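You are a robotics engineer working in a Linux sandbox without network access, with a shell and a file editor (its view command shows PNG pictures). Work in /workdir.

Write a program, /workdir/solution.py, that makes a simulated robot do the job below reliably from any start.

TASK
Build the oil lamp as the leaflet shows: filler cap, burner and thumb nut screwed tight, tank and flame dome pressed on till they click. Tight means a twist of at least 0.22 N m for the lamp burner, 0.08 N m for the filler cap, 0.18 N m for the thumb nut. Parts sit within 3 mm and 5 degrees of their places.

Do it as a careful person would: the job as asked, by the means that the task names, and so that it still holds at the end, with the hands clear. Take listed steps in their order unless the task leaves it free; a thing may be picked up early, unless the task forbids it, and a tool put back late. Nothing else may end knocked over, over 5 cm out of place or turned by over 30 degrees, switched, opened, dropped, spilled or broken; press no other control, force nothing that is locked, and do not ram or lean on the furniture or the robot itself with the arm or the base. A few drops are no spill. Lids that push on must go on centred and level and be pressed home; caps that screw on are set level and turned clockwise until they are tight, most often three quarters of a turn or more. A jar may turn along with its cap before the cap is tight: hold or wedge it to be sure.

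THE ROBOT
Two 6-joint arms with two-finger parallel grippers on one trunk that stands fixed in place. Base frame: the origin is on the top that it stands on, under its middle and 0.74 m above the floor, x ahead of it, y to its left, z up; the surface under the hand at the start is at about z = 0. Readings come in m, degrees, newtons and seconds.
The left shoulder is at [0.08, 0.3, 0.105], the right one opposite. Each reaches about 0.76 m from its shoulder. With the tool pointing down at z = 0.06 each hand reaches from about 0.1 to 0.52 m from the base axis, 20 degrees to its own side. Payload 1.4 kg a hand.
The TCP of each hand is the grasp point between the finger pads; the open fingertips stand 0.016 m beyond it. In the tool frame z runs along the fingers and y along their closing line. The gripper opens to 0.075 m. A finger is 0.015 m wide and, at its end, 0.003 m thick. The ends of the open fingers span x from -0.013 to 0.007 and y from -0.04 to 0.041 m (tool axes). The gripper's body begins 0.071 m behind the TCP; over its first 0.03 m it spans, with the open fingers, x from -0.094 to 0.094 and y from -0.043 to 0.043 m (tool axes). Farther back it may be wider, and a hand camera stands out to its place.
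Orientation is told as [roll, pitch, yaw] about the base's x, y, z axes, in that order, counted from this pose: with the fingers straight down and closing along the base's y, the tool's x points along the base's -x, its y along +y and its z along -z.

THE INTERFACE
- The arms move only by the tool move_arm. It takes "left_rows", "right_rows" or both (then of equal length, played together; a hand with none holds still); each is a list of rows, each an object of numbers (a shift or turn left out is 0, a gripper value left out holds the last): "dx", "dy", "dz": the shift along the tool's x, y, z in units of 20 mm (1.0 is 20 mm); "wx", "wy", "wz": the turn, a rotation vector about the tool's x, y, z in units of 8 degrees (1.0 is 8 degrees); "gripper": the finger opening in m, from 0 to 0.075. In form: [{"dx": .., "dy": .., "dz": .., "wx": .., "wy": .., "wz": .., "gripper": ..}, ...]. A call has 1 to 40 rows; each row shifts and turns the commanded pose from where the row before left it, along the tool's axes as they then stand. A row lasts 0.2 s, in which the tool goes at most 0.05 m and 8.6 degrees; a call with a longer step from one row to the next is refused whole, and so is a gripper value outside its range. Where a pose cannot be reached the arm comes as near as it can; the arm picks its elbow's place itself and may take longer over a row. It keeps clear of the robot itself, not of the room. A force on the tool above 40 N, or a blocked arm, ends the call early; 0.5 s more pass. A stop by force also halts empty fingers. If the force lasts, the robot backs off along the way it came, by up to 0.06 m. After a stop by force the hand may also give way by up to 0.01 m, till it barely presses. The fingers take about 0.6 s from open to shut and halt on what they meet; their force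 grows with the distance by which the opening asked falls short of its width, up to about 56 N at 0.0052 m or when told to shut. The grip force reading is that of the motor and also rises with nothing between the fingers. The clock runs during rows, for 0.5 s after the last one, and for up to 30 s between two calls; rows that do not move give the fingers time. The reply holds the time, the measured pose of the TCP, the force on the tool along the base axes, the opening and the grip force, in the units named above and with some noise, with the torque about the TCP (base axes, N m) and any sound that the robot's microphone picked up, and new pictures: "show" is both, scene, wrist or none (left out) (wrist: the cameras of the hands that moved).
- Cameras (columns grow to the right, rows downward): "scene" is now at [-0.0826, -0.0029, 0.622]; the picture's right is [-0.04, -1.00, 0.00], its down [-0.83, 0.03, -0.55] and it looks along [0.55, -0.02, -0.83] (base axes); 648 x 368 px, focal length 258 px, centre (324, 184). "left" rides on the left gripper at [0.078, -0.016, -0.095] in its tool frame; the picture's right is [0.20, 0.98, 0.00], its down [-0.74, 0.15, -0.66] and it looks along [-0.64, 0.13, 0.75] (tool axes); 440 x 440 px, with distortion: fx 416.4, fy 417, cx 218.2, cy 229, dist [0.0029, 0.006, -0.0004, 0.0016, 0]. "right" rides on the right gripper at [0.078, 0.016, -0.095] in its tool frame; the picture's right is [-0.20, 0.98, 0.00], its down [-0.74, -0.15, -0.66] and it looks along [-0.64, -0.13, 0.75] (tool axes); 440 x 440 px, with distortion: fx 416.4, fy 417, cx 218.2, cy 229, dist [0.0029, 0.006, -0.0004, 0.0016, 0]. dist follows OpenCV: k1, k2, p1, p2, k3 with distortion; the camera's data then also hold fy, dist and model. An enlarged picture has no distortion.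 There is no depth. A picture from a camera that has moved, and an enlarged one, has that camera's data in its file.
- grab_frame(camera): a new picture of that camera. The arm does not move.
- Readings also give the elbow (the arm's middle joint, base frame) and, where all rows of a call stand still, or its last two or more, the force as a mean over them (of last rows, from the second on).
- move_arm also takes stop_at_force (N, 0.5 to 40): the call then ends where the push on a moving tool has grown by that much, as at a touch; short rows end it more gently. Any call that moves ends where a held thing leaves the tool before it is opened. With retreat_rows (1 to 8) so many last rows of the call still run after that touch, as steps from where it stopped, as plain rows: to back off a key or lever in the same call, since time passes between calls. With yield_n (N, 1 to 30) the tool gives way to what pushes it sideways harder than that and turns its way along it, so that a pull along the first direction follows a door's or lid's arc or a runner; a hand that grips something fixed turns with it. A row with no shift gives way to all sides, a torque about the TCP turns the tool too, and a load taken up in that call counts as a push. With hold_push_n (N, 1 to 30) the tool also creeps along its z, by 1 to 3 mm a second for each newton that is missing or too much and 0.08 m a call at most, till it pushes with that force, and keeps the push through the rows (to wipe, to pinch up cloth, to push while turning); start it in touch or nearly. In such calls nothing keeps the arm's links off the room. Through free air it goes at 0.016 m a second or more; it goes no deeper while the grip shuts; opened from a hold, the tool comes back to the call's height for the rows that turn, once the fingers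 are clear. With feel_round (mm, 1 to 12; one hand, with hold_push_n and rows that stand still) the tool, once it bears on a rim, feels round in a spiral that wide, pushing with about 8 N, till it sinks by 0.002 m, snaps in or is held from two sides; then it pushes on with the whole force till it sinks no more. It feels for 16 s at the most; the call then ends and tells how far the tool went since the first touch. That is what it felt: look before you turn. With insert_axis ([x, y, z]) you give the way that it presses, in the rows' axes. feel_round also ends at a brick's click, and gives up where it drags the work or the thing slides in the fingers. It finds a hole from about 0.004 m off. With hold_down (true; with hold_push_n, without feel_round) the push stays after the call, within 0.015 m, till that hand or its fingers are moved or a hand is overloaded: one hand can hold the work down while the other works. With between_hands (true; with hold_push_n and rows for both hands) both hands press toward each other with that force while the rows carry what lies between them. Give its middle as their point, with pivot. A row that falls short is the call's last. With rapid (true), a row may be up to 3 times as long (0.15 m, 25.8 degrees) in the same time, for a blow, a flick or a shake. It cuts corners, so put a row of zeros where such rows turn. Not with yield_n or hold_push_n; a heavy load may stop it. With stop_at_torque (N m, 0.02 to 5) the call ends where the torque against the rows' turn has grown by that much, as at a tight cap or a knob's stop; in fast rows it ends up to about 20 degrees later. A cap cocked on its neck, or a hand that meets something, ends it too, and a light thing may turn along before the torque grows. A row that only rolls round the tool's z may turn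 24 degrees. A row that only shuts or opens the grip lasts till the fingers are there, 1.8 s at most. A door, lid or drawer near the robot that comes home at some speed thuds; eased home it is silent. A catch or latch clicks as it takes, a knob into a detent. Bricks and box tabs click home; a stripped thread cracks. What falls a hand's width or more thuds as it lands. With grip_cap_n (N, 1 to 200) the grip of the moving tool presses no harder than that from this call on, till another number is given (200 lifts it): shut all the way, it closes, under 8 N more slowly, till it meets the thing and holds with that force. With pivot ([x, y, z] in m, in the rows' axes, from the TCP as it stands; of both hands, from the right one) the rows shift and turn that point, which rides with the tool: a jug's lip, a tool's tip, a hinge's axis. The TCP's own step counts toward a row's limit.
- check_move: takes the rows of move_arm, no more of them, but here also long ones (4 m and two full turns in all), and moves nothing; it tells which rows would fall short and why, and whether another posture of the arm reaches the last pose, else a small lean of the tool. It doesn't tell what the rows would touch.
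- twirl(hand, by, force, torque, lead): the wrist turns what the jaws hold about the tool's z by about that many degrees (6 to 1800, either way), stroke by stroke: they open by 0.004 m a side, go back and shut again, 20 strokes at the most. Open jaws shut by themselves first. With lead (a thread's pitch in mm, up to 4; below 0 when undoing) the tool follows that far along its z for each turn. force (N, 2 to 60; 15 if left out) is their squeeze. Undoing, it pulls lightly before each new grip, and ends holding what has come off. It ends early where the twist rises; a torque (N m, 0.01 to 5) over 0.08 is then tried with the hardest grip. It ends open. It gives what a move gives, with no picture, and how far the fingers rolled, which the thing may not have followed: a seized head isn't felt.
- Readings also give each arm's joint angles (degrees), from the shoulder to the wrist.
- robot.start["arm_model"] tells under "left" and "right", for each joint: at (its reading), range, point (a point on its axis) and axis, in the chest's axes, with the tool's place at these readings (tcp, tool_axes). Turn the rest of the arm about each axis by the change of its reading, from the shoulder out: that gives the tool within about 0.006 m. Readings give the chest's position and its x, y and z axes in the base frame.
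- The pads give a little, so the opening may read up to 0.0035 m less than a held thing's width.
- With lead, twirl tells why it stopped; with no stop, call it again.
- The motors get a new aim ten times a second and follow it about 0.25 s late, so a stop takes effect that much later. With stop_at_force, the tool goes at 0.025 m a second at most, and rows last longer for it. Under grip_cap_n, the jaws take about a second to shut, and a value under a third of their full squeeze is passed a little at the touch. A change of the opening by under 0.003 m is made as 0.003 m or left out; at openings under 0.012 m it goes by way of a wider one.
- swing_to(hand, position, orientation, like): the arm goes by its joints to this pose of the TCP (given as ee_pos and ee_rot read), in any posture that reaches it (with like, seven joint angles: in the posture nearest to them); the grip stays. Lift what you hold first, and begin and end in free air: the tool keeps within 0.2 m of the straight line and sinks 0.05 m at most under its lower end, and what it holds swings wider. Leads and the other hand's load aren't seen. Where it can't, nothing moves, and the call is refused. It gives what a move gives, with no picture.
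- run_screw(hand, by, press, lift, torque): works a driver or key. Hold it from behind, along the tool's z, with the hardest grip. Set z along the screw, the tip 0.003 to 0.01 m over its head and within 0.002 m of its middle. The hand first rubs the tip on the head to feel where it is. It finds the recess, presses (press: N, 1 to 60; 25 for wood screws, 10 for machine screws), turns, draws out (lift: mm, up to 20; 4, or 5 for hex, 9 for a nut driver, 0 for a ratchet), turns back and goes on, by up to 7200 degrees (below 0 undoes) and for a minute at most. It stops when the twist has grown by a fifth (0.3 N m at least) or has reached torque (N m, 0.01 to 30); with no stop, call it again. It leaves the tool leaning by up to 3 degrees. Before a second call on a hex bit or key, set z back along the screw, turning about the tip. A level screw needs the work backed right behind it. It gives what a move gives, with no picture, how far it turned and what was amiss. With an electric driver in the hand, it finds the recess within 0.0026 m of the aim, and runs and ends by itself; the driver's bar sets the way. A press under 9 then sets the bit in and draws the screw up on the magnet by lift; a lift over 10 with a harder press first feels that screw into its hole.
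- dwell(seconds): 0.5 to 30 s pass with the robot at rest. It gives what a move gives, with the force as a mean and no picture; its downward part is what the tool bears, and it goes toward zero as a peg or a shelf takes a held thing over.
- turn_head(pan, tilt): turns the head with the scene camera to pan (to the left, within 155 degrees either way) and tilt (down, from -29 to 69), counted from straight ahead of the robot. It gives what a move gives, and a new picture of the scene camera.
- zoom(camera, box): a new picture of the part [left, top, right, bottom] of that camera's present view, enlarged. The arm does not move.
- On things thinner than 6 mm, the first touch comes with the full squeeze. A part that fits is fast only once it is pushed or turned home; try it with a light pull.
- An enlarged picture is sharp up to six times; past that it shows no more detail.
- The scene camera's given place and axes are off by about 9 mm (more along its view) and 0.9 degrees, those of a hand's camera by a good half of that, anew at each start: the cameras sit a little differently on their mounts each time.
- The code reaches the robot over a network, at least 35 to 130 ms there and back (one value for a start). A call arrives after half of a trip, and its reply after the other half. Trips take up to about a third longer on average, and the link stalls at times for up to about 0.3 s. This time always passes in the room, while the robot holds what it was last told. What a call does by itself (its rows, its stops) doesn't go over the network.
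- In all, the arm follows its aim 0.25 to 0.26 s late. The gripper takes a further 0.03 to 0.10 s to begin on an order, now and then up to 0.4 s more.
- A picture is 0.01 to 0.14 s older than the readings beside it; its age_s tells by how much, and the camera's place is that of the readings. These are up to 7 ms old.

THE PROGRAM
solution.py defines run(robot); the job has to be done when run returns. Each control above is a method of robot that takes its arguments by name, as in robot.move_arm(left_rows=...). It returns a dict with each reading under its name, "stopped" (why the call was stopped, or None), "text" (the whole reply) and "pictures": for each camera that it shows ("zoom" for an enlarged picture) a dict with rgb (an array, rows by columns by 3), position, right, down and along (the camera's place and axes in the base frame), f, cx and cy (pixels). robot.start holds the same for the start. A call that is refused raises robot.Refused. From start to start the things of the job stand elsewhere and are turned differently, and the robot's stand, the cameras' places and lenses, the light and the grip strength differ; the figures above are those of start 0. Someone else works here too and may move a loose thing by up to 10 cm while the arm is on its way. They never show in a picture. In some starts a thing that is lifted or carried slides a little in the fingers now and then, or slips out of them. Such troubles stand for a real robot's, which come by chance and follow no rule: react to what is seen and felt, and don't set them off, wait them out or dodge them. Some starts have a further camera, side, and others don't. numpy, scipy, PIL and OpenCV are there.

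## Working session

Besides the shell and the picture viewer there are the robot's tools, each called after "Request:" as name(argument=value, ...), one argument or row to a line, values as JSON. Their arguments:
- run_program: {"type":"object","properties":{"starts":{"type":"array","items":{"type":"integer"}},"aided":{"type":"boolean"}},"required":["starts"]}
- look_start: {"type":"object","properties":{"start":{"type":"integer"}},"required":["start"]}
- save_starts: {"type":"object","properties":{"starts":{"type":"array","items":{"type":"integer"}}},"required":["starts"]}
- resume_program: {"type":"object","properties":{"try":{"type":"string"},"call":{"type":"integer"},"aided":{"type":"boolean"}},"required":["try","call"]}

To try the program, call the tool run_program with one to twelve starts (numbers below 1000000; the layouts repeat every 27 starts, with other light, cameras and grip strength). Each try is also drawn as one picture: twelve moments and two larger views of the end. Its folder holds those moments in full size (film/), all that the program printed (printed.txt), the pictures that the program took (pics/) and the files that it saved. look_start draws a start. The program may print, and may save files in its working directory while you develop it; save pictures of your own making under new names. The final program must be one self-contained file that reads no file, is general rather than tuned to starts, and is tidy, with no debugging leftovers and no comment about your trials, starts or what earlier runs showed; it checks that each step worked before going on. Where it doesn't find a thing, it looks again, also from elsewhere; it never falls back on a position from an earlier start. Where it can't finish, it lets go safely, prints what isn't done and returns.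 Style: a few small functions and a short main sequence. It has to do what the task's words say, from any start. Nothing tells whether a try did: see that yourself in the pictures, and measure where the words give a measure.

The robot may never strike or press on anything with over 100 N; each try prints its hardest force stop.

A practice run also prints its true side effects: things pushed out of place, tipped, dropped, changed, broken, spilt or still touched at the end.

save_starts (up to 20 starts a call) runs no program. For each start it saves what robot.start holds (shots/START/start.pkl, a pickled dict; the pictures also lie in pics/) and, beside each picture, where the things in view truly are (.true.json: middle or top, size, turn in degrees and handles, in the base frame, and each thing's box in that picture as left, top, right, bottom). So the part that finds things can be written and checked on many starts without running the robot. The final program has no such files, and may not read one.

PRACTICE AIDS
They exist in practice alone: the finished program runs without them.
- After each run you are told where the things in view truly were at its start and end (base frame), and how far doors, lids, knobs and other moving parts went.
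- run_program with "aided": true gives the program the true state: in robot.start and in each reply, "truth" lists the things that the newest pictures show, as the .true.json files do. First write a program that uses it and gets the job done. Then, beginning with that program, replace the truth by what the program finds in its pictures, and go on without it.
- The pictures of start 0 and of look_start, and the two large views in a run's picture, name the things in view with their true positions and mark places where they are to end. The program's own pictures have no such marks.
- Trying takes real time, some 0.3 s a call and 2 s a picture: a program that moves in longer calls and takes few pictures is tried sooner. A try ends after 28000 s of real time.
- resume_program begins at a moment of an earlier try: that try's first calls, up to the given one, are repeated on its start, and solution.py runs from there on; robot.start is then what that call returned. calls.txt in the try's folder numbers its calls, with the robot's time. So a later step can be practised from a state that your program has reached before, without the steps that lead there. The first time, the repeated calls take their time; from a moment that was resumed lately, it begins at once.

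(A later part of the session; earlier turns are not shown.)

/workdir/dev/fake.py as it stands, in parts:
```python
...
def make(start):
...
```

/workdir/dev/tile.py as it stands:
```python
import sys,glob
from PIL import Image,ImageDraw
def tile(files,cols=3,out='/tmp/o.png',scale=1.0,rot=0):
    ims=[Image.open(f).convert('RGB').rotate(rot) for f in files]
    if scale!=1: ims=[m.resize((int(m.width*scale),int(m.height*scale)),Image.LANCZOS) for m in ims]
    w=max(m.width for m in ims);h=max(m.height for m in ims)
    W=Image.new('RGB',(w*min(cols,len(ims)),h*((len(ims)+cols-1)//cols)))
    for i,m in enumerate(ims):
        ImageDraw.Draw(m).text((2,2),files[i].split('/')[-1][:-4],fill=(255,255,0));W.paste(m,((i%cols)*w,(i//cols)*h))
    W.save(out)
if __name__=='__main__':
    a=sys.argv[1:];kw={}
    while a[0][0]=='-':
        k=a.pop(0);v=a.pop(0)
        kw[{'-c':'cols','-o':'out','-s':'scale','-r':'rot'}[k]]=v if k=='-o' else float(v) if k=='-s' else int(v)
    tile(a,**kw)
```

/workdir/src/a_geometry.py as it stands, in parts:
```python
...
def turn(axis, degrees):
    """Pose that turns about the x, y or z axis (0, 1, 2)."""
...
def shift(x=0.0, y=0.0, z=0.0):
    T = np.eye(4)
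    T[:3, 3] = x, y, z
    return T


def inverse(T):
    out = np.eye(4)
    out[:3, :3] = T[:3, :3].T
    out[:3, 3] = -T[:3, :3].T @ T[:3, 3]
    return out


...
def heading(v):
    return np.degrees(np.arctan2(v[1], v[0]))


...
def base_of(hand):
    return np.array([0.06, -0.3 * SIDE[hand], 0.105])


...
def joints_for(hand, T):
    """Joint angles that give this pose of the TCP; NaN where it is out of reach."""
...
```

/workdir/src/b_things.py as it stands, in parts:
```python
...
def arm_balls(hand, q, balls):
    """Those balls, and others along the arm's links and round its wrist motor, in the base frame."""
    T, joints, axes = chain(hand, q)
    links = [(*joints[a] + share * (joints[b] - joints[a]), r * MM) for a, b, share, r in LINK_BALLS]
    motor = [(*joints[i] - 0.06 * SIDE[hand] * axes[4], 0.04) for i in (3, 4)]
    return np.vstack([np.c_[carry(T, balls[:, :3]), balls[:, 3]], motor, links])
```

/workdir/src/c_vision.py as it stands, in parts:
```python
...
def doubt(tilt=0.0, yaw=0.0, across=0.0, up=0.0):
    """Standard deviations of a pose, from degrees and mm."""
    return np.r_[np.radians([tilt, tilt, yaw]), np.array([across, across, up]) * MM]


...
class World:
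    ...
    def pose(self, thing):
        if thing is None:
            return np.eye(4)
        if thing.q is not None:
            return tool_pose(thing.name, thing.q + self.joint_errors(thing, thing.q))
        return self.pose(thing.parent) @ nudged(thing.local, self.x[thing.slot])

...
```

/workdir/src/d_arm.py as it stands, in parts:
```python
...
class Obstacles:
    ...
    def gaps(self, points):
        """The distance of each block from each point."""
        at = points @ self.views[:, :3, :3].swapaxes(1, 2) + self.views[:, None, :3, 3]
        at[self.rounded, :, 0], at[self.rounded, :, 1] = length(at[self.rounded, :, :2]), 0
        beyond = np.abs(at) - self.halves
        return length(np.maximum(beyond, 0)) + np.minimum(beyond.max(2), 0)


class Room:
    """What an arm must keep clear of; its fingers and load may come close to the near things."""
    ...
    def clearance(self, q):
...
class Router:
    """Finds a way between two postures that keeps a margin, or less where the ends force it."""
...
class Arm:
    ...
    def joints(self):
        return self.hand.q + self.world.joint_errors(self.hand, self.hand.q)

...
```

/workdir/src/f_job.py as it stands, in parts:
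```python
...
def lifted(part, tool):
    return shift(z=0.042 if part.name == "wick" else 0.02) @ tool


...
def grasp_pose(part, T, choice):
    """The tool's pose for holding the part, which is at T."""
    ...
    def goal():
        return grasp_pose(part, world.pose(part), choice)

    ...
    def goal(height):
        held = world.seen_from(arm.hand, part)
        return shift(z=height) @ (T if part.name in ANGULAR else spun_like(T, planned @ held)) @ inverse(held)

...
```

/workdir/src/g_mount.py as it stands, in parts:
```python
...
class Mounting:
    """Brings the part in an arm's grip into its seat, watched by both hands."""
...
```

```bash
cd /workdir; cat dev/har.py dev/drv.py dev/tr.sh dev/fake.py
```

```text
"""dev harness: tracing, checkpoints"""
import sys,time,pickle,os,glob,re
sys.path[:0]=['/workdir/src','/workdir/dev']
import importlib
import f_job,e_shop,d_arm,c_vision
from f_job import *
try:
    import g_mount
    from g_mount import *
except ImportError: pass
from PIL import Image
np.set_printoptions(precision=1,suppress=True,linewidth=200)
TN={'leaflet':'leaflet','stand':'lamp stand','tank':'oil tank','rack':'lamp wick','reflector':'tin reflector','cap':'filler cap','washer':'cork washer','burner':'lamp burner','wick':'lamp wick','collar':'chimney collar','dome':'flame dome','nut':'thumb nut','chimney':'glass chimney'}
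class S: n=0;f=None;shop=None;truth={};t0=time.time();pics=0;last=None;sim=0;save=True;raw=False
def T(*a):
    if S.f is None: S.f=open('trace.txt','a',buffering=1)
    print(*a,file=S.f)
def extra(r):
    return re.sub(r'; the commanded pose now[^|]*| \((left|right) hand\)|the force on the tool changed by as much as was asked','',' | '.join(l for l in r['text'].split('\n') if l.strip() and not l.startswith(('left_','right_','chest','head pan','truth','time:')) and 'joints allow' not in l and 'pics/' not in l))[:400]
class Proxy:
    def __init__(s,robot): s.r=robot;s.start=robot.start;s.Refused=robot.Refused
    def __getattr__(s,name):
        if name.startswith('__') or name=='r': raise AttributeError(name)
        def f(**kw):
            r=getattr(s.r,name)(**kw);S.n+=1;S.last=r
            for t in r.get('truth',[]) or []: S.truth[t['name']]=t
            if name=='zoom': return r
            h='left' if 'left_rows' in kw or kw.get('hand')=='left' else 'right';rows=kw.get(h+'_rows',[]);S.sim=r.get('time',0)
            o={k:(np.round(v,3).tolist() if not isinstance(v,(bool,str)) else v) for k,v in kw.items() if not k.endswith('rows')}
            T('#%d t%.0f %s %s n%d'%(S.n,S.sim,name.replace('move_arm',''),h[0].upper(),len(rows)),o or '','p',np.array(r[h+'_ee_pos'])*1e3,'F',np.array(r.get(h+'_mean force',r[h+'_wrist_force'])),'M',np.round(r[h+'_torque'],2).tolist(),'g%.1f/%.0f'%(r[h+'_finger_gap']*1e3,r[h+'_grasp_force']),extra(r))
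            return r
        return f
def draw(w,pic,things,rgb,k=1):
    im=np.asarray(rgb).astype(np.uint8).copy()
    for t,ok in things:
        if not t.known(): continue
        P,n=w.edge_points(pic,t,160);uv=pic.pixels(carry(w.seen_from(pic.camera,t),P))
        for u in np.round(uv).astype(int): im[u[1]-1:u[1]+1,u[0]-1:u[0]+1]=(0,255,255) if ok else (255,0,0)
    return im
_zoom=Shop.zoom
def zoom(s,*a):
    d=_zoom(s,*a);S.data=d;return d
Shop.zoom=zoom
_fit=Shop.fit;FITS=[]
def fit(s,pic,th,*a):
    S.pic=pic;b=s.world.seen_from(pic.camera,th);q=_fit(s,pic,th,*a);a=s.world.seen_from(pic.camera,th)
    if q: FITS.append((th,'%s %.2f/%.1f'%(th.name.split()[-1],q,1e3*length(carry(a,th.mesh.centre)-carry(b,th.mesh.centre)))))
    return q
Shop.fit=fit
_look=Shop.look
def look(s,arm,point,radius,things=()):
    FITS.clear()
    if S.raw: pre=pickle.dumps(s.world)
    seen=_look(s,arm,point,radius,things);pic=S.pic;miss=[t for t in things if t not in seen]
    T('  #%d look %s:'%(S.n,arm.name[0].upper()),', '.join(f for _,f in FITS),'MISS '+' '.join(t.name for t in miss) if miss else '')
    if S.save: Image.fromarray(draw(s.world,pic,[(t,1) for t in seen]+[(t,0) for t in miss],S.data['rgb'])).save('v%03d.jpg'%S.n,quality=88)
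    if S.raw or (miss and things and things[-1] in miss): pickle.dump((pre if S.raw else pickle.dumps(s.world),arm.camera.name,S.data,[t.name for t in things]),open('raw%03d.pkl'%S.n,'wb'))
    return seen
Shop.look=look
_survey=Shop.survey;_over=Shop.overview
def overview(s,*a,**k):
    S.ov=_over(s,*a,**k);return S.ov
Shop.overview=overview
def survey(s,*a,**k):
    try: return _survey(s,*a,**k)
    finally:
        S.pic=None
        if getattr(S,'ov',None) is not None:
            Image.fromarray(draw(s.world,S.ov,[(t,1) for t in s.things.values()],S.ov.rgb)).save('v%03d_survey.jpg'%S.n,quality=85);S.ov=None
        T('  survey',report(s))
Shop.survey=survey
_find=Shop.find
def find(s,pic,th,*a,**k):
    t=time.time();r=_find(s,pic,th,*a,**k)
    S.pic=None
    if not r or S.n>23 or time.time()-t>6: T('  find',th.name,r,'%.1fs'%(time.time()-t))
    return r
Shop.find=find
def report(s):
    o=[]
    for n,t in s.things.items():
        if not t.known(): o.append(n+' ?');continue
        P=s.world.pose(t);c=carry(P,t.mesh.centre);tr=S.truth.get(TN[n])
        o.append('%s %s'%(n,np.round((c-(tr['centre'] if tr and n not in('rack','leaflet') else 0))*1e3).astype(int).tolist())+(' L%d'%lean(P) if lean(P)>3 else ''))
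    return '; '.join(o).replace(', ',',')
def traced(mod,name,show=lambda *a,**k:''):
    f=getattr(mod,name)
    def g(*a,**k):
        T('>',name,*[x.name for x in a if hasattr(x,'name')],*[x for x in a if isinstance(x,tuple) and len(x)==4],'(real %.0fs)'%(time.time()-S.t0));return f(*a,**k)
    for m in (f_job,sys.modules.get('g_mount'),sys.modules[__name__]):
        if m and hasattr(m,name): setattr(m,name,g)
for n in('take','lay_down','let_go','slide_on','set_aside'): traced(f_job,n)
for n in('mount','recover'): traced(g_mount,n)
for n in('unload','make_room'): traced(f_job,n)
g_mount.print=lambda *a:(T('!!',*a))
_bear=Shop.take_bearings
def take_bearings(s,pic):
    x=s.world.x;data=S.data;ok=_bear(s,pic);w=s.world;sv=w.x,w.P;FITS.clear()
    seen=[(t,s.fit(pic,t)) for t in s.things.values() if t.known() and t.name!='leaflet'];w.x,w.P=sv
    T('  #%d bearings'%S.n,pic.camera.name,ok,', '.join(f for _,f in FITS))
    pic.camera.name=='scene' or Image.fromarray(draw(w,pic,seen,data['rgb'])).save('v%03d.jpg'%S.n,quality=88)
    if S.raw: pickle.dump((pickle.dumps(w),pic.camera.name,data,[]),open('raw%03d.pkl'%S.n,'wb'))
    return ok
Shop.take_bearings=take_bearings
_follow=Arm.follow
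def follow(s,path,*a,**k):
    q0=s.hand.q;r=_follow(s,path,*a,**k)
    if S.joints: T('     dq',np.round(s.readings(path[-1])-q0,2).tolist(),'err',np.round(s.hand.q-s.readings(path[-1]),2).tolist(),s.way.astype(int).tolist())
    return r
Arm.follow=follow;S.joints=False
def rel(job):
    X=inverse(seat_of(job.shop,job.part))@job.world.pose(job.part);sd=np.sqrt(np.diag(job.world.spread(job.host,job.part,(0,0,0))))
    tr=S.truth.get(TN[job.part.name]);th=S.truth.get(TN[job.host.name])
    return 'rel %s lean %.1f yaw %.1f sd %s'%(X[:3,3]*1e3,lean(X),heading(X[:,0]),(sd*1e3).round(2).tolist())
def traced_m(name):
    f=getattr(Mounting,name)
    def g(s,*a,**k):
        r=f(s,*a,**k);T('  <',name,*[round(x,1) for x in a if np.isscalar(x)],rel(s));return r
    setattr(Mounting,name,g)
for n in('watch','push','finish'): traced_m(n)
def traced_s(name):
    f=getattr(Screwing,name)
    def g(s,*a,**k):
        r=f(s,*a,**k);tr=S.truth.get(TN[s.part.name]);T('  <',name,a,r and (r[0],round(r[1])),'level %.2f'%s.level,'off %.1f %.1f %.1f'%off_seat(s.shop,s.part),'true z %.1f yaw %.0f'%(tr['centre'][2]*1e3,tr['yaw']) if tr else '');return r
    setattr(Screwing,name,g)
for n in('stroke','regrip'): traced_s(n)
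def checkpoint(shop,tag,**kw):
    r=shop.robot;shop.robot=None
    pickle.dump((shop,S.n,S.truth,kw),open('cp_%s.pkl'%tag,'wb'));shop.robot=r;T('== checkpoint',tag,'call',S.n)
def restore(robot,run,tag):
    shop,S.n,S.truth,kw=pickle.load(open('/workdir/runs/%s/cp_%s.pkl'%(run,tag),'rb'));shop.robot=Proxy(robot)
    for n,t in shop.things.items():
        new={x.name:x for x in make_things()}[n];t.mesh,t.blocks=new.mesh,new.blocks
    return shop
def calib(shop):
    for a in shop.arms:
        x=shop.world.x;sd=np.sqrt(np.diag(shop.world.P))
        T('  calib',a.name,np.degrees(x[a.hand.slot][:6]).round(2).tolist(),'sd',np.degrees(sd[a.hand.slot][:6]).round(2).tolist(),'cam',np.degrees(x[a.camera.slot][:3]).round(2).tolist(),(x[a.camera.slot][3:]*1e3).round(1).tolist())
from har import *
def final(shop):
    o=[]
    for n in STEPS:
        t=shop.things[n]
        if t.known() and t.mounted: o.append('%s %.1f/%.1f/%.1f'%(n,*off_seat(shop,t)))
    T('== final',' '.join(o))
_build=g_mount.build
def build(shop,part):
    if part.name=='tank': calib(shop);T(report(shop))
    r=_build(shop,part);T('== built',part.name,r,'t%.0f real %.0f cpu %.0f'%(S.sim,time.time()-S.t0,time.process_time()));S.shop=shop
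    return r
g_mount.build=build
def go(robot):
    try: g_mount.run(Proxy(robot));final(S.shop)
    except Exception:
        import traceback;T('!! CRASH\n'+'\n'.join(l[:160] for l in traceback.format_exc().split('\n') if '^^' not in l and 'har.py' not in l and "T('>'" not in l)[-900:])
def twist_probe(n):
    f=Screwing.tighten
    def g(sc):
        f(sc);arm=sc.arm;s0=sc.spin();A=arm.aim;ax=shift(*(arm.aim@inverse(sc.grasp))[:3,3]);o=[]
        for k in range(1,n):
            r=arm.play([ax@turn(2,-1.5*k)@inverse(ax)@A]*4);o.append('%.1f:%.1f/%.2f'%(1.5*k,wrapped(s0-sc.spin()),r[arm.name+'_torque'][2])+extra(r))
        T('== TW',sc.part.name,*o);arm.relax()
    Screwing.tighten=g
#!/bin/bash
# usage: tr.sh run fromPattern [maxlines] : the trace without plain moves and good looks
awk -v pat="$2" '$0~pat{p=1} p' /workdir/runs/$1/trace.txt | grep -v "^     dq" | awk '!/^#/ || /stop_at|stopped|heard|hold_push|reach/' | awk '!/ look /||/MISS/' | sed "s/{'grip_cap_n': /{c/; s/'stop_at_/'/; s/fingers [0-9.\/]*, //; s/  */ /g; s/ sd \[.*//; s/ p \[[^]]*\]//" | cut -c1-${4:-170} | head -${3:-80}
"""kinematic stand-in robot with the true world given: checks the planning code only"""
from har import *
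def make(start):
    import json
    p=pickle.load(open('/workdir/shots/%d/start.pkl'%start,'rb'))
    L=pickle.load(open('/workdir/runs/013_start%d/log.pkl'%start,'rb'));tr={t['name']:t for e in L[:2] for t in e['truth']}
    class R: start=p
    shop=Shop(R);w=shop.world
    for n,th in shop.things.items():
        t=tr[TN[n]]
        X=shift(*t['centre'])@turn(2,t['yaw'])@turn(0,-t['tilt'])@shift(*-th.mesh.centre) if n=='reflector' else shift(*t['centre'][:2],0 if n=='rack' else t['centre'][2]-t['size'][2]/2)@turn(2,t['yaw'])
        if n=='washer' and t['tilt']>5: X=shift(*t['centre'][:2],.018)
        w.put(th,X,doubt())
    for a in shop.arms: a.hand.q=PARKED.copy()
    shop.top.edges=np.array([(-.4,-.5),(1,.3)]);w.put(shop.top,np.eye(4),doubt(),shop.things['rack'])
    return shop
STARTS=(0,1,2,3,4,6,7,8,9,10,11,12)
if __name__=='__main__':
  for s in STARTS:
    shop=make(s);t=time.time();path,bl,sw=plan_slide(shop);o=['%d'%s,path[-1][:2,3]*1e3,[b.name for b in bl],'%.1fs'%(time.time()-t)]
    for n in GRIPS:
        t=time.time();W=takings(shop,shop.things[n]);o.append('%s:%d'%(n[:4],len(W))+(W[0][0].name[0].upper()+'%d'%W[0][1][2] if W else '!!!'))
        if W:
            a=W[0][0];q=joints_for(a.name,grasp_pose(shop.things[n],shop.world.pose(shop.things[n]),W[0][1])@BACK)
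            try: o[-1]+='/%d'%len(Router(Room(a),PARKED,q,.02).way())
            except Trouble: o[-1]+='/NOWAY'
    print(*o,'%.1fs'%(time.time()-t))
```

```bash
cd /workdir; dev/tr.sh 020_start0 "built reflector" 22; echo; grep -n "== TW" runs/020_start1/trace.txt | cut -c1-600; echo; dev/tr.sh 020_start1 "built dome" 30
```

```text
== built reflector True t1058 real 1138 cpu 133
> mount nut (real 1138s)
> take nut left ((0, 0, 9.5), 255, 40, 0) (real 1140s)
#570 t1079 L n4 {'force': 15} F [-0.1 2.1 0.7] M [0.01, -0.01, -0.01] g48.1/0 left hand out of reach, approached as far as the arm can: row 2 (row 2: the arm would meet t
!! nut: the left arm was stopped: out of reach
> recover (real 1157s)
#573 t1084 L n7 {'force': 15} F [-0. -2.5 -0.2] M [0.0, -0.03, 0.03] g63.1/0 
 #587 bearings scene True stand 0.64/0.1, tank 0.57/0.0, rack 0.65/0.1, cap 0.73/0.0, washer 0.51/0.0, wick 0.65/0.0, collar 0.56/0.0, dome 0.58/0.1, nut 0.63/0.1, chimne
 survey leaflet [611,-156,123]; stand [-2,0,-1]; tank [-2,-1,0]; rack [402,301,49]; cap [-2,-1,1]; washer [-2,-1,0]; burner [-2,0,0]; wick [-2,0,1]; collar [-2,0,0]; dome
> mount nut (real 1179s)
> take nut left ((0, 0, 9.5), 255, 40, 0) (real 1180s)
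#596 t1118 L n4 {'force': 15} F [-0.6 2.4 -0.4] M [0.05, 0.01, -0.02] g48.1/0 left hand out of reach, approached as far as the arm can: row 2 (row 2: the arm would meet t
!! nut: the left arm was stopped: out of reach
> recover (real 1195s)
#599 t1123 L n6 {'force': 15} F [ 0.1 -2.5 0.1] M [-0.02, -0.02, 0.03] g63.1/0 
 #613 bearings scene True stand 0.65/0.1, tank 0.58/0.0, rack 0.66/0.1, cap 0.74/0.0, washer 0.51/0.0, wick 0.63/0.0, collar 0.56/0.0, dome 0.58/0.0, nut 0.63/0.0, chimne
 survey leaflet [611,-156,123]; stand [-2,0,-1]; tank [-3,-1,0]; rack [402,302,49]; cap [-2,-1,0]; washer [-2,-1,0]; burner [-2,0,0]; wick [-2,0,0]; collar [-2,0,0]; dome
> mount nut (real 1214s)
> take nut left ((0, 0, 9.5), 255, 40, 0) (real 1215s)
#623 t1158 L n4 {'force': 15} F [ 0.6 2.6 -0.1] M [0.02, -0.04, -0.03] g48.1/0 left hand out of reach, approached as far as the arm can: row 2 (row 2: the arm would meet 
!! nut: the left arm was stopped: out of reach
> recover (real 1230s)

227:== TW cap 1.5:0.1/0.00 3.0:1.1/0.09 4.5:2.6/0.13 6.0:3.8/0.13 7.5:5.5/0.16 9.0:6.7/0.17 10.5:8.3/0.19 12.0:9.9/0.20 13.5:11.4/0.19 15.0:12.8/0.15 16.5:14.4/0.21 18.0:15.6/0.20 19.5:16.2/0.36 21.0:17.5/0.37 22.5:18.6/0.38
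397:== TW burner 1.5:0.1/0.02 3.0:0.2/0.28 4.5:0.6/0.44 6.0:1.6/0.52 7.5:2.8/0.63 9.0:4.0/0.65 10.5:5.1/0.70 12.0:6.5/0.73 13.5:7.7/0.81 15.0:8.8/0.86 16.5:11.0/0.75 18.0:12.1/0.82 19.5:13.7/0.81 21.0:15.7/0.68 22.5:17.4/0.67

== built dome True t906 real 1019 cpu 101
> mount reflector (real 1019s)
> take reflector left ((0, 0, 39), 90, 65, 0) (real 1020s)
#486 t930 L n4 {'force': 15} F [ 0.1 -0.2 2.9] M [-0.04, 0.06, 0.03] g37.8/0 
!! reflector: the reflector is not in the grip
> recover (real 1045s)
#495 t942 L n6 {'force': 15} F [-0.2 0.5 -1. ] M [0.0, 0.02, -0.02] g15.1/0 
 #509 bearings scene True stand 0.69/0.0, tank 0.73/0.1, rack 0.63/0.1, cap 0.78/0.0, washer 0.58/0.1, wick 0.70/0.1, collar 0.53/0.0, dome 0.60/0.1, nut 0.55/0.3, chimne
 find reflector True 2.6s
 survey leaflet [573,-156,139]; stand [-1,1,0]; tank [-2,2,1]; rack [407,401,49]; cap [-2,2,1]; washer [-2,2,1]; burner [-2,2,1]; wick [-2,2,2]; collar [-2,2,1]; dome [-1
> mount reflector (real 1067s)
> take reflector left ((0, 0, 39), 90, 60, 0) (real 1067s)
#517 t973 L n4 {'force': 15} F [-0.3 -0.5 0.9] M [0.01, 0.02, -0.03] g37.1/0 
!! reflector: the reflector is not in the grip
> recover (real 1087s)
#525 t984 L n7 {'force': 15} F [ 0.2 -0.1 -1.1] M [0.03, 0.06, 0.02] g15.1/0 
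 #539 bearings scene True stand 0.69/0.0, tank 0.74/0.1, rack 0.63/0.1, cap 0.77/0.0, washer 0.58/0.1, wick 0.70/0.1, collar 0.53/0.0, dome 0.59/0.1, nut 0.56/0.2, chimne
 survey leaflet [573,-156,140]; stand [-1,1,0]; tank [-2,2,1]; rack [407,401,49]; cap [-2,2,1]; washer [-2,2,1]; burner [-2,2,1]; wick [-2,2,2]; collar [-2,2,1]; dome [-1
> mount reflector (real 1108s)
> take reflector left ((0, 0, 45), 90, 60, 0) (real 1108s)
#548 t1015 L n4 {'force': 15} F [1.6 3.8 0. ] M [0.01, 0.04, 0.01] g37.1/0 
!! reflector: the reflector is not in the grip
> recover (real 1125s)
#553 t1022 L n7 {'force': 15} F [-1.7 -3.8 -0.7] M [0.04, 0.02, 0.01] g15.1/0 
 #567 bearings scene True stand 0.69/0.0, tank 0.73/0.1, rack 0.65/0.2, cap 0.77/0.0, washer 0.58/0.1, wick 0.71/0.1, collar 0.53/0.0, dome 0.58/0.1, nut 0.56/0.2, chimne
 survey leaflet [573,-156,140]; stand [-1,1,0]; tank [-2,2,1]; rack [407,401,49]; cap [-2,2,1]; washer [-2,2,1]; burner [-2,2,1]; wick [-2,2,2]; collar [-2,2,1]; dome [-1
> mount reflector (real 1146s)
> take reflector left ((0, 0, 39), 90, 65, 10) (real 1146s)
#575 t1052 L n4 {'force': 15} F [0.1 0.6 0.7] M [0.02, 0.05, 0.01] g37.1/0 
!! reflector: the reflector is not in the grip
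```

```bash
cd /workdir; dev/tr.sh 020_start4 "built washer" 12 400; echo; grep -n -B14 -A25 "passed its limit" runs/020_start6/trace.txt | cut -c1-230 | head -60
```

```text
== built washer True t582 real 617 cpu 85
> mount burner (real 617s)
> set_aside burner (real 617s)
!! burner: no way to move the burner
> recover (real 617s)
#312 t587 L n6 {'force': 15} F [-0.4 -0.2 -0.9] M [-0.01, -0.05, 0.03] g75.1/0 
#315 t592 R n7 {'force': 15} F [-1.9 0.2 -1. ] M [-0.05, -0.03, 0.02] g51.7/0 
 #329 bearings scene True stand 0.67/0.1, tank 0.61/0.1, rack 0.67/0.1, cap 0.77/0.1, washer 0.77/0.1, burner 0.63/0.1, wick 0.73/0.0, collar 0.61/0.1, dome 0.67/0.1, nut 0.52/0.1, chimney 0.61/0.0, reflector 0.66/0.0
 survey leaflet [603,-115,139]; stand [6,-7,-1]; tank [6,-6,1]; rack [420,289,49]; cap [5,-5,1]; washer [7,-6,1]; burner [5,-13,-19] L135; wick [14,-10,-1]; collar [2,-12,0]; dome [-1,-15,-1]; nut [1,-5,0]; chimney [-7,-12,1]; reflector [13,-12,-1] L51
> mount burner (real 643s)
> set_aside burner (real 643s)
!! burner: no way to move the burner

37-  #44 bearings right camera False 
38-#45 t108  R n12  p [ 175.2 -379.3  158.9] F [0.7 0.  0.6] M [-0.02, 0.0, -0.01] g75.1/0 
39-  #46 bearings right camera False 
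40-#47 t115  R n30  p [ 295.5 -124.9  140.6] F [-1.8 -0.5 -0.9] M [-0.03, 0.05, 0.0] g75.1/0 
41-#48 t117  R n8  p [270.1 -48.4 130.8] F [-1.4 -1.6 -0.9] M [-0.03, -0.03, -0.06] g75.1/0 
42-  #49 bearings right camera True tank 0.95/0.0, rack 0.55/0.2, burner 0.45/0.2, wick 0.52/0.6, collar 0.59/0.3, reflector 0.70/0.2
43-#50 t124  R n18  p [ 395.2 -213.8  385.6] F [ 0.1 -0.  -0.4] M [-0.02, 0.02, 0.01] g75.1/0 
44-#51 t127  R n10  p [ 342.  -306.2  506.8] F [ 0.2 -0.1 -0.2] M [-0.01, 0.0, -0.01] g75.1/0 
45-  calib left [-0.93, 0.38, -0.82, 0.97, 0.48, -1.4] sd [0.2, 0.14, 0.17, 0.13, 0.07, 0.2] cam [0.05, 0.01, -0.05] [-3.5, 0.5, -3.1]
46-  calib right [0.82, -1.28, 0.72, -2.78, 0.38, 3.01] sd [0.18, 0.26, 0.26, 0.26, 0.19, 0.3] cam [-0.76, -0.23, -0.06] [-0.6, -1.9, 0.5]
47-leaflet [619,-111,138]; stand [6,95,-1]; tank [3,9,0]; rack [406,409,49]; cap [12,2,-1]; washer [1,9,-2]; burner [2,5,0]; wick [4,11,2] L8; collar [5,4,0]; dome [8,0,0]; nut [9,0,0]; chimney [11,4,0]; reflector [0,11,0] L52
48-> slide_on (real 140s)
49-> take stand left ((42, -32, 19), 0, 0, 0) (real 141s)
50-#52 t131  L n1 {'grip_cap_n': 200} p [339.1 294.  524.7] F [-0.2 -0.1 -0.1] M [-0.03, 0.04, -0.01] g75.1/0 
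51:#53 t136  L n23  p [290.5  52.3 196.3] F [0.7 1.6 4.3] M [-0.22, 0.32, -0.08] g74.5/0 stops so far: 1, the hardest at 47 N | stopped in row 22: the force on the tool passed its limit at 47 N (the readings are from after the sto
52:!! tank: the left arm was stopped: stopped in row 22 (left hand): the force on the tool passed its limit at 47 N (the readings are from after the stop); the commanded pose is now the measured one
53-> recover (real 146s)
54-#54 t137  L n1  p [291.4  52.7 195.8] F [2.4 3.1 9.1] M [-0.27, 0.48, -0.14] g74.5/0 stops so far: 1, the hardest at 47 N
55-#55 t138  L n1 {'grip_cap_n': 200} p [291.4  52.7 195.8] F [2.2 3.3 9. ] M [-0.24, 0.49, -0.13] g74.5/0 stops so far: 1, the hardest at 47 N
56-#56 t140  L n6 {'stop_at_force': 15} p [272.2  62.8 224.1] F [ 0.3 -0.3 -1. ] M [0.03, -0.04, -0.02] g75.1/0 stops so far: 1, the hardest at 47 N
57-#57 t141  R n1  p [ 342.2 -306.1  506.6] F [ 0.4 -0.4  0.4] M [0.01, 0.01, 0.01] g75.1/0 stops so far: 1, the hardest at 47 N
58-#58 t142  R n1 {'grip_cap_n': 200} p [ 342.2 -306.1  506.6] F [-0.  -0.1  0. ] M [-0.02, 0.04, 0.01] g75.1/0 stops so far: 1, the hardest at 47 N
59-#59 t146  L n15  p [373.5 201.4 409.1] F [ 0.2  0.  -0.5] M [0.05, 0.02, 0.01] g75.1/0 stops so far: 1, the hardest at 47 N
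60-#60 t148  L n9  p [337.9 293.1 521.1] F [-0.5 -0.7 -1.4] M [0.05, 0.06, 0.04] g75.1/0 stops so far: 1, the hardest at 47 N
61-#61 t149 turn_head R n0 {'pan': 0, 'tilt': 55} p [ 342.2 -306.   506.6] F [ 0.  -1.3  0.5] M [0.03, 0.02, 0.02] g75.1/0 stops so far: 1, the hardest at 47 N
62-  #70 bearings scene True tank 0.75/0.1, rack 0.75/0.1, cap 0.65/0.2, washer 0.65/0.2, burner 0.57/0.1, wick 0.82/0.1, collar 0.47/0.0, dome 0.77/0.2, nut 0.72/0.2, chimney 0.62/0.1, reflector 0.63/0.1
63-  find stand True 3.2s
64-  survey leaflet [619,-111,138]; stand [4,1,0]; tank [3,9,0]; rack [405,409,49]; cap [11,1,-1]; washer [1,9,-2]; burner [2,5,0]; wick [5,13,-1] L7; collar [5,4,0]; dome [7,0,0]; nut [9,-1,0]; chimney [11,4,0]; reflector [0,10,0
65-> slide_on (real 170s)
66-> take stand left ((-42, -32, 19), 0, 0, 0) (real 171s)
67-#71 t163  L n1 {'grip_cap_n': 200} p [337.4 293.1 522. ] F [-0.2 -0.5 -0.4] M [0.03, 0.04, 0.02] g75.1/0 stops so far: 1, the hardest at 47 N
68-#72 t169  L n27  p [159.1  11.6 186.4] F [0.2 0.1 0.6] M [-0.04, 0.0, 0.02] g75.1/0 stops so far: 1, the hardest at 47 N
69-#73 t172  L n9  p [144.9  55.7  88. ] F [-0.1 -0.   0.3] M [0.02, 0.02, -0.01] g75.1/0 stops so far: 1, the hardest at 47 N
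70-  #74 look L: fingers 0.71/0.1, stand 0.50/1.9, dome 0.69/1.0, nut 0.58/0.8 
71-#75 t174  L n5  p [143.   52.   62.3] F [-0.1  0.2  0.6] M [0.0, 0.03, -0.06] g75.1/0 stops so far: 1, the hardest at 47 N
72-  #76 look L: fingers 0.71/0.1, stand 0.45/1.0, dome 0.55/1.2, nut 0.54/0.3 
73-#77 t176  L n3  p [142.1  53.7  50.3] F [0.1 1.2 0.3] M [0.06, 0.05, -0.02] g75.1/0 stops so far: 1, the hardest at 47 N
74-#78 t177  L n3  p [143.6  52.8  49.2] F [-0.1  0.8  0.4] M [0.01, -0.01, -0.04] g75.1/0 stops so far: 1, the hardest at 47 N
75-#79 t178  L n3  p [143.2  52.3  49.8] F [ 0.3  0.  -0.7] M [-0.01, 0.01, -0.04] g75.1/0 stops so far: 1, the hardest at 47 N
76-#80 t180  L n4 {'stop_at_force': 15} p [143.3  53.2  33. ] F [-0.2  0.2  0.7] M [0.05, -0.01, 0.01] g75.1/0 stops so far: 1, the hardest at 47 N
77-#81 t181  L n3  p [142.9  53.2  30.8] F [-0.6  1.1  0.5] M [0.0, -0.03, -0.01] g75.1/0 stops so far: 1, the hardest at 47 N
```

```bash
cd /workdir; grep -m1 "out of reach" runs/020_start0/trace.txt; grep -B12 -m1 "out of reach" runs/020_start0/trace.txt | cut -c1-200; ls runs/020_start6 | head -30; sed -n 1,44p runs/020_start6/trace.txt | grep -v "^#" | cut -c1-420
```

```text
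#570 t1079  L n4 {'stop_at_force': 15} p [  89.5 -175.5   35.6] F [-0.1  2.1  0.7] M [0.01, -0.01, -0.01] g48.1/0 left hand out of reach, approached as far as the arm can: row 2 (row 2: the arm would meet the robot's body; short by 0.006 m and 0.0 degrees)
== built reflector True t1058 real 1138 cpu 133
> mount nut (real 1138s)
> take nut left ((0, 0, 9.5), 255, 40, 0) (real 1140s)
#561 t1066  R n21  p [ 340.1 -299.7  515. ] F [-0.2  0.4 -0.7] M [-0.03, 0.08, -0.01] g47.5/0 
#562 t1066  L n1 {'grip_cap_n': 200} p [321.9 -47.8 218.7] F [ 0.9 -1.9  0.7] M [-0.02, 0.0, -0.01] g48.1/0 
#563 t1070  L n14  p [ 148.2 -135.7  293.9] F [0. 0. 1.] M [0.09, 0.04, 0.04] g48.1/0 
#564 t1073  L n11  p [ 104.7 -145.4   75.3] F [0.1 0.3 0.5] M [0.0, 0.0, 0.0] g48.1/0 
  #565 look L: fingers 0.64/0.1, nut 0.62/4.7 
#566 t1075  L n6  p [  93.2 -161.9   48.3] F [ 0.2  2.5 -0. ] M [0.03, -0.02, -0.02] g48.1/0 
  #567 look L: fingers 0.75/0.1, nut 0.63/1.0 
#568 t1077  L n3  p [  92.9 -172.3   45.9] F [0.1 0.8 0.1] M [0.02, 0.05, -0.01] g48.1/0 
#569 t1078  L n3  p [  92.9 -172.1   44.9] F [0.  0.5 0.5] M [0.02, 0.0, -0.03] g48.1/0 
#570 t1079  L n4 {'stop_at_force': 15} p [  89.5 -175.5   35.6] F [-0.1  2.1  0.7] M [0.01, -0.01, -0.01] g48.1/0 left hand out of reach, approached as far as the arm can: row 2 (row 2: the arm would 
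calls.txt
film
film.png
pics
printed.txt
solution.py
trace.txt
v002.jpg
v004.jpg
v007.jpg
v009.jpg
v022_survey.jpg
v024.jpg
v027.jpg
v031.jpg
v036.jpg
v038.jpg
v041.jpg
v044.jpg
v046.jpg
v049.jpg
v070_survey.jpg
v074.jpg
v076.jpg
v087.jpg
v091.jpg
v093.jpg
v105.jpg
v108.jpg
v115.jpg
  #2 look L: fingers 0.86/4.7 
  #4 look L: fingers 0.81/0.3 
  #7 look R: fingers 0.84/1.2 
  #9 look R: fingers 0.81/0.4 
  find stand True 7.7s
  survey leaflet [628,-121,138]; stand [16,0,0]; tank [19,1,0]; rack [424,403,49]; cap [19,-2,-1]; washer [23,6,-7]; burner [18,1,0]; wick [17,1,1]; collar [17,0,0]; dome [17,-1,0]; nut [16,-1,0]; chimney [19,-2,0]; reflector [16,1,2] L52
  #24 bearings left camera True stand 0.47/0.4, cap 0.46/1.0, burner 0.72/0.1, collar 0.55/0.4, dome 0.64/0.4, nut 0.68/0.2, chimney 0.65/0.1
  #27 bearings left camera True tank 0.60/0.1, rack 0.52/0.3, washer 0.63/0.0, burner 0.58/0.3, reflector 0.54/0.2
  #31 bearings left camera True tank 0.54/0.2, rack 0.63/0.3, burner 0.40/0.2, collar 0.44/0.5
  #36 bearings right camera True tank 0.69/0.0, rack 0.61/0.2, collar 0.57/0.7, dome 0.74/0.2, reflector 0.61/0.2
  #38 bearings right camera False cap 0.53/7.3, chimney 0.51/1.7
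  #41 bearings right camera True collar 0.56/0.2, chimney 0.42/0.1
  #44 bearings right camera False 
  #46 bearings right camera False 
  #49 bearings right camera True tank 0.95/0.0, rack 0.55/0.2, burner 0.45/0.2, wick 0.52/0.6, collar 0.59/0.3, reflector 0.70/0.2
```

```bash
cd /workdir; dev/tr.sh 020_start6 "built tank" 16 420; grep -A14 -m1 "take reflector" runs/020_start1/trace.txt | cut -c1-200
```

```text
== built tank True t305 real 313 cpu 60
> mount cap (real 313s)
> take cap right ((0, 0, 9), 105, 10, 0) (real 315s)
#158 t330 R n4 {'force': 15} F [ 0.1 -0.3 0.9] M [-0.03, 0.04, -0.01] g46.9/0 stops so far: 1, the hardest at 47 N
!! cap: no free way for the arm
> recover (real 352s)
#169 t357 R n8 {'force': 15} F [-0.4 -2.2 -1.4] M [0.05, -0.03, 0.01] g23.5/25 stops so far: 1, the hardest at 47 N
 #181 bearings scene True stand 0.69/0.1, tank 0.67/0.1, rack 0.75/0.1, washer 0.66/0.1, burner 0.57/0.0, wick 0.82/0.1, collar 0.61/0.1, dome 0.76/0.1, nut 0.70/0.1, chimney 0.62/0.1, reflector 0.64/0.0
 survey leaflet [620,-105,137]; stand [5,3,-1]; tank [5,3,1]; rack [402,412,49]; cap [13,3,-3] L77; washer [-2,12,-1]; burner [0,8,0]; wick [2,17,-1] L6; collar [5,8,0]; dome [9,3,0]; nut [11,2,0]; chimney [13,9,0]; reflector [-4,15,0] L52
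> mount cap (real 385s)
!! cap: no free way for the arm
> recover (real 402s)
#188 t392 R n8 {'force': 15} F [-0.5 -1.9 -1.3] M [-0.03, -0.03, 0.02] g23.5/25 stops so far: 1, the hardest at 47 N
 #200 bearings scene True stand 0.70/0.1, tank 0.69/0.1, rack 0.75/0.1, washer 0.66/0.1, burner 0.58/0.0, wick 0.83/0.0, collar 0.62/0.0, dome 0.76/0.1, nut 0.70/0.1, chimney 0.62/0.1, reflector 0.64/0.0
 survey leaflet [620,-105,137]; stand [5,3,0]; tank [5,3,1]; rack [402,412,49]; cap [13,3,-2] L77; washer [-2,12,-1]; burner [0,8,0]; wick [2,17,-1] L6; collar [5,8,0]; dome [9,3,0]; nut [11,2,0]; chimney [13,9,0]; reflector [-4,15,0] L52
> mount cap (real 432s)
> take reflector left ((0, 0, 39), 90, 65, 0) (real 1020s)
#477 t913  R n24  p [ 361.2 -211.8  496.8] F [ 0.5 -0.4  0.9] M [-0.01, 0.04, -0.01] g47.9/0 
#478 t915  R n8  p [ 339.2 -298.   528.6] F [0.2 0.4 0.8] M [0.03, 0.07, -0.01] g47.9/0 
#479 t916  L n1 {'grip_cap_n': 200} p [187.3 192.5 136.8] F [-0.5 -0.1 -0.8] M [0.05, 0.0, -0.01] g37.4/0 
#480 t922  L n29  p [444.7 553.8 130.6] F [-3.6 -2.  -1.4] M [0.0, -0.02, -0.03] g37.4/0 
#481 t925  L n8  p [446.8 585.1  96.9] F [-1.1 -0.8 -0.2] M [0.0, 0.0, -0.06] g37.4/0 
  #482 look L: fingers 0.83/0.2, reflector 0.44/4.8 
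#483 t927  L n6  p [439.4 596.4  64.1] F [3.6 2.2 0.7] M [-0.05, 0.01, 0.0] g37.4/0 
  #484 look L: fingers 0.86/0.1, reflector 0.56/1.3 
#485 t928  L n3  p [440.9 599.5  58.8] F [1.4 0.8 0.2] M [-0.05, 0.03, 0.01] g37.4/0 
#486 t930  L n4 {'stop_at_force': 15} p [442.6 609.5  44.6] F [ 0.1 -0.2  2.9] M [-0.04, 0.06, 0.03] g37.8/0 
#487 t932  L n3  p [444.8 607.2  38.9] F [-0.5  0.6  3.5] M [-0.01, 0.05, -0.04] g37.8/1 
#488 t933  L n3  p [440.9 602.4  34.3] F [3.1 1.8 1.3] M [0.03, 0.03, 0.02] g37.8/0 
#489 t934  L n3  p [441.3 603.6  36.9] F [1.1 0.1 0.5] M [0.01, 0.03, 0.02] g37.4/0 
#490 t935  L n3  p [442.3 604.7  39.3] F [-1.3 -0.7 -0.1] M [0.01, -0.01, 0.01] g37.4/0 
```

```bash
cd /workdir/runs/020_start6; python3 ../../dev/tile.py -c 4 -s 0.8 -o /tmp/a.jpg v024.jpg v027.jpg v031.jpg v036.jpg v038.jpg v041.jpg v044.jpg v049.jpg; cd ../020_start1;  python3 ../../dev/tile.py -c 4 -s 0.8 -o /tmp/b.jpg v482.jpg v484.jpg v513.jpg v515.jpg; sed -n '/#490 /,/#496/p' trace.txt | cut -c1-170
```

```text
#490 t935  L n3  p [442.3 604.7  39.3] F [-1.3 -0.7 -0.1] M [0.01, -0.01, 0.01] g37.4/0 
#491 t936  L n3  p [441.5 604.2  38.4] F [ 0.7  0.2 -0. ] M [-0.01, 0.02, 0.03] g37.4/0 
#492 t938  L n1 {'grip_cap_n': 200} p [441.4 604.7  38.7] F [0.9 0.4 0.2] M [0.02, -0.02, -0.01] g0.0/42 
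!! reflector: the reflector is not in the grip
> recover (real 1045s)
#493 t938  L n1  p [441.3 604.7  38.7] F [1.9 0.7 1.7] M [0.0, -0.01, 0.03] g0.0/42 
#494 t940  L n1 {'grip_cap_n': 200} p [441.7 604.7  39.9] F [-2.  -1.5 -0.3] M [0.05, -0.01, -0.02] g15.1/0 
#495 t942  L n6 {'stop_at_force': 15} p [435.9 591.3  73. ] F [-0.2  0.5 -1. ] M [0.0, 0.02, -0.02] g15.1/0 
#496 t943  R n1  p [ 338.9 -297.7  529.8] F [-0.3 -0.5  2. ] M [0.01, 0.05, 0.03] g47.9/0 
```

View /tmp/a.jpg

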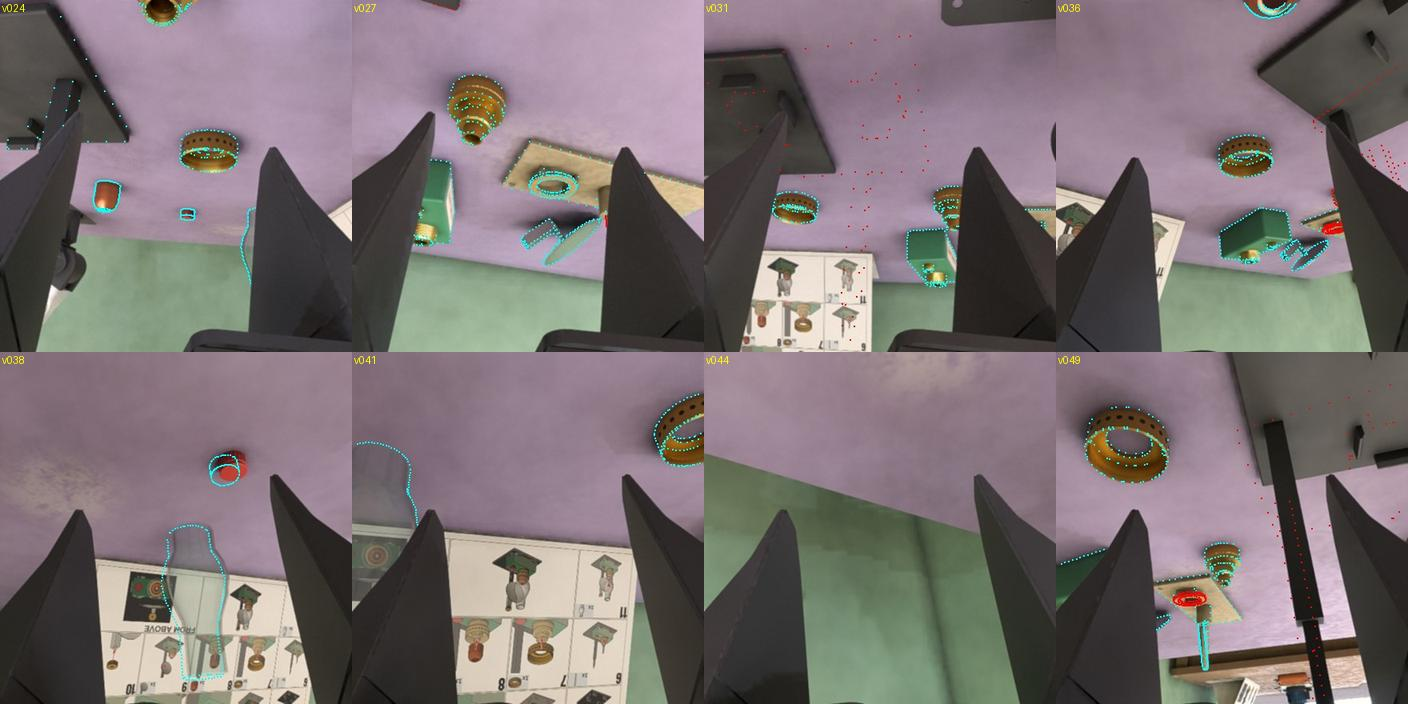

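View /tmp/b.jpg

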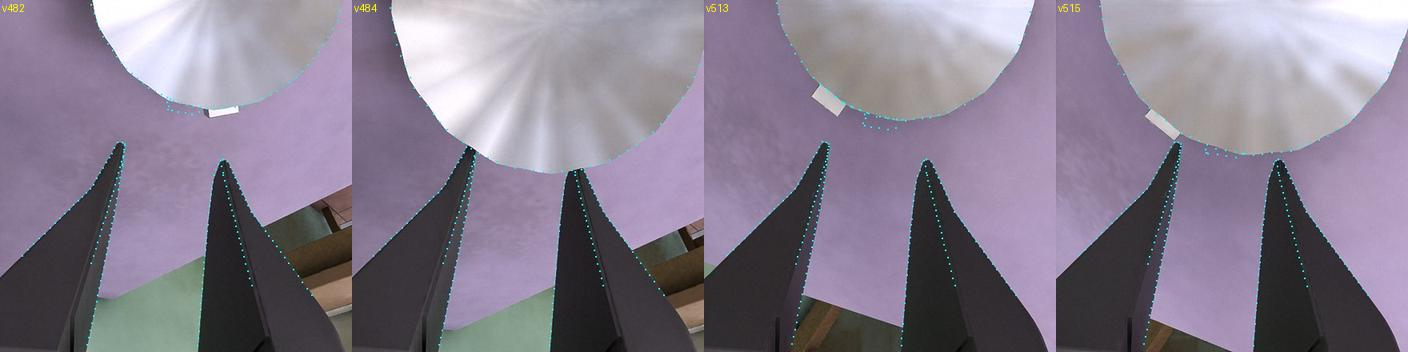

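```bash
cd /workdir; sed -n '/built tank/,/no free way/p' runs/020_start6/trace.txt | cut -c1-150 | tail -12; cat > dev/e1.py <<'E'
from fake import *
shop=make(6);w=shop.world
spot=np.array([.185,.026,0]);st=shop.things['stand']
w.put(st,shift(*spot)@turn(2,heading(spot-base_of('left'))-62),doubt())
t=shop.things['tank'];w.put(t,shift(*np.multiply(STEPS['tank'].seat,MM)),doubt(),st);t.mounted=True
cap=shop.things['cap'];arm=shop.arms[1];ch=((0,0,9),105,10,0)
tool=grasp_pose(cap,w.pose(cap),ch);arm.hand.q=joints_for('right',lifted(cap,tool));arm.gap=.0235
w.put(cap,inverse(tool)@w.pose(cap),doubt(),arm.hand);arm.load=cap
job=Mounting(shop,arm);q=joints_for('right',job.goal(35));print(job.merit,q,job.goal(35)[:3,3]*1e3,arm.hand.q)
R=Room(arm);print(R.clearance(q),R.clearance(arm.hand.q))
for i in range(3):
  t0=time.time()
  try: print(np.array(Router(R,arm.joints(),q,.02).way()))
  except Trouble as e: print(e)
  print(time.time()-t0)
# start 0 nut
shop=make(0);w=shop.world;nut=shop.things['nut'];arm=shop.arms[0]
tool=grasp_pose(nut,w.pose(nut),((0,0,9.5),255,40,0))
for back in (0,.01,.02):
  q=joints_for('left',tool@shift(z=-back));R=Room(arm,.048);b=arm_balls('left',q,R.balls)
  g=R.obstacles.gaps(b[:,:3])-b[:,3]
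  for k,o in enumerate(R.obstacles.owners):
    if o is not None and o.name=='trunk': print(back,k,'%.0f'%(g[k].min()*1e3),g[k].argmin(),len(b),b[g[k].argmin()]*1e3)
  print('other',(cdist(b[:,:3],R.others[:,:3])-b[:,3:]-R.others[:,3]).min(),q)
E
python3 dev/e1.py 2>&1 | tail -60; rm -f trace.txt
```

```text
#155 t327  R n5  p [ 315.5 -250.9   49.1] F [-0.7 -0.1  0.5] M [-0.03, 0.01, 0.0] g46.9/0 stops so far: 1, the hardest at 47 N
  #156 look R: fingers 0.85/0.1, cap 0.73/1.0 
#157 t328  R n3  p [ 312.7 -247.8   38.5] F [ 0.2 -0.1  0.7] M [-0.04, 0.0, 0.03] g46.9/0 stops so far: 1, the hardest at 47 N
#158 t330  R n4 {'stop_at_force': 15} p [ 312.8 -245.3   21.3] F [ 0.1 -0.3  0.9] M [-0.03, 0.04, -0.01] g46.9/0 stops so far: 1, the hardest at 47 N
#159 t331  R n3  p [ 312.6 -244.7   18.9] F [-0.2 -0.3  1.1] M [-0.05, -0.01, -0.04] g46.9/0 stops so far: 1, the hardest at 47 N
#160 t333  R n1 {'grip_cap_n': 30} p [ 312.2 -243.5   17.7] F [-0.4 -0.3 -0.1] M [0.04, -0.02, 0.01] g23.5/26 stops so far: 1, the hardest at 47 N
#161 t335  R n5  p [ 309.1 -244.    37. ] F [-0.1 -0.6 -0.7] M [0.0, -0.02, 0.01] g23.5/25 stops so far: 1, the hardest at 47 N
#162 t344  R n40  p [176.8  16.4 208.6] F [-0.4 -0.8  0.6] M [0.02, -0.04, 0.02] g23.5/26 stops so far: 1, the hardest at 47 N
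#163 t345  R n1  p [176.4  16.3 208.3] F [-0.4 -1.   0.1] M [0.02, -0.01, 0.04] g23.5/26 stops so far: 1, the hardest at 47 N
#164 t347  R n8  p [142.5  -9.3 114.3] F [-0.5 -0.8 -0. ] M [0.01, -0.04, 0.04] g23.5/26 stops so far: 1, the hardest at 47 N
  #165 look R: fingers 0.81/0.1, cap 0.60/1.3, stand 0.48/3.0 
!! cap: no free way for the arm
36.5 [ 77.8   9.6  95.6  65.7  85.8 -24.4] [132.2   6.3 114.5] [ 11.6  -0.3 123.6  65.3  95.  149.9]
0.024999999999999863 0.011298472894073465
[[ 11.6  -0.2 123.8  65.2  95.  149.9]
 [ 38.1 -15.6  87.   67.4  79.4  76.8]
 [ 76.2   8.7  93.6  70.5  84.3 -14.1]
 [ 77.8   9.6  95.6  65.7  85.8 -24.4]]
0.269899845123291
[[ 11.6  -0.2 123.8  65.2  95.  149.9]
 [ 60.1 -31.1  77.9  45.9  77.4 -19.7]
 [ 77.8   9.6  95.6  65.7  85.8 -24.4]]
0.2278914451599121
[[ 11.6  -0.2 123.8  65.2  95.  149.9]
 [ 50.3 -11.7  87.2  58.6  85.2  51.3]
 [ 78.    8.5  94.3  64.6  85.1 -20.6]
 [ 77.8   9.6  95.6  65.7  85.8 -24.4]]
0.22343730926513672
0 33 nan 0 64 [nan nan nan  3.]
0 34 nan 0 64 [nan nan nan  3.]
0 35 nan 0 64 [nan nan nan  3.]
0 36 nan 0 64 [nan nan nan  3.]
0 37 nan 0 64 [nan nan nan  3.]
0 38 nan 0 64 [nan nan nan  3.]
other nan [nan nan nan nan nan nan]
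0.01 33 nan 0 64 [nan nan nan  3.]
0.01 34 nan 0 64 [nan nan nan  3.]
0.01 35 nan 0 64 [nan nan nan  3.]
0.01 36 nan 0 64 [nan nan nan  3.]
0.01 37 nan 0 64 [nan nan nan  3.]
0.01 38 nan 0 64 [nan nan nan  3.]
other nan [nan nan nan nan nan nan]
0.02 33 nan 0 64 [nan nan nan  3.]
0.02 34 nan 0 64 [nan nan nan  3.]
0.02 35 nan 0 64 [nan nan nan  3.]
0.02 36 nan 0 64 [nan nan nan  3.]
0.02 37 nan 0 64 [nan nan nan  3.]
0.02 38 nan 0 64 [nan nan nan  3.]
other nan [nan nan nan nan nan nan]
```

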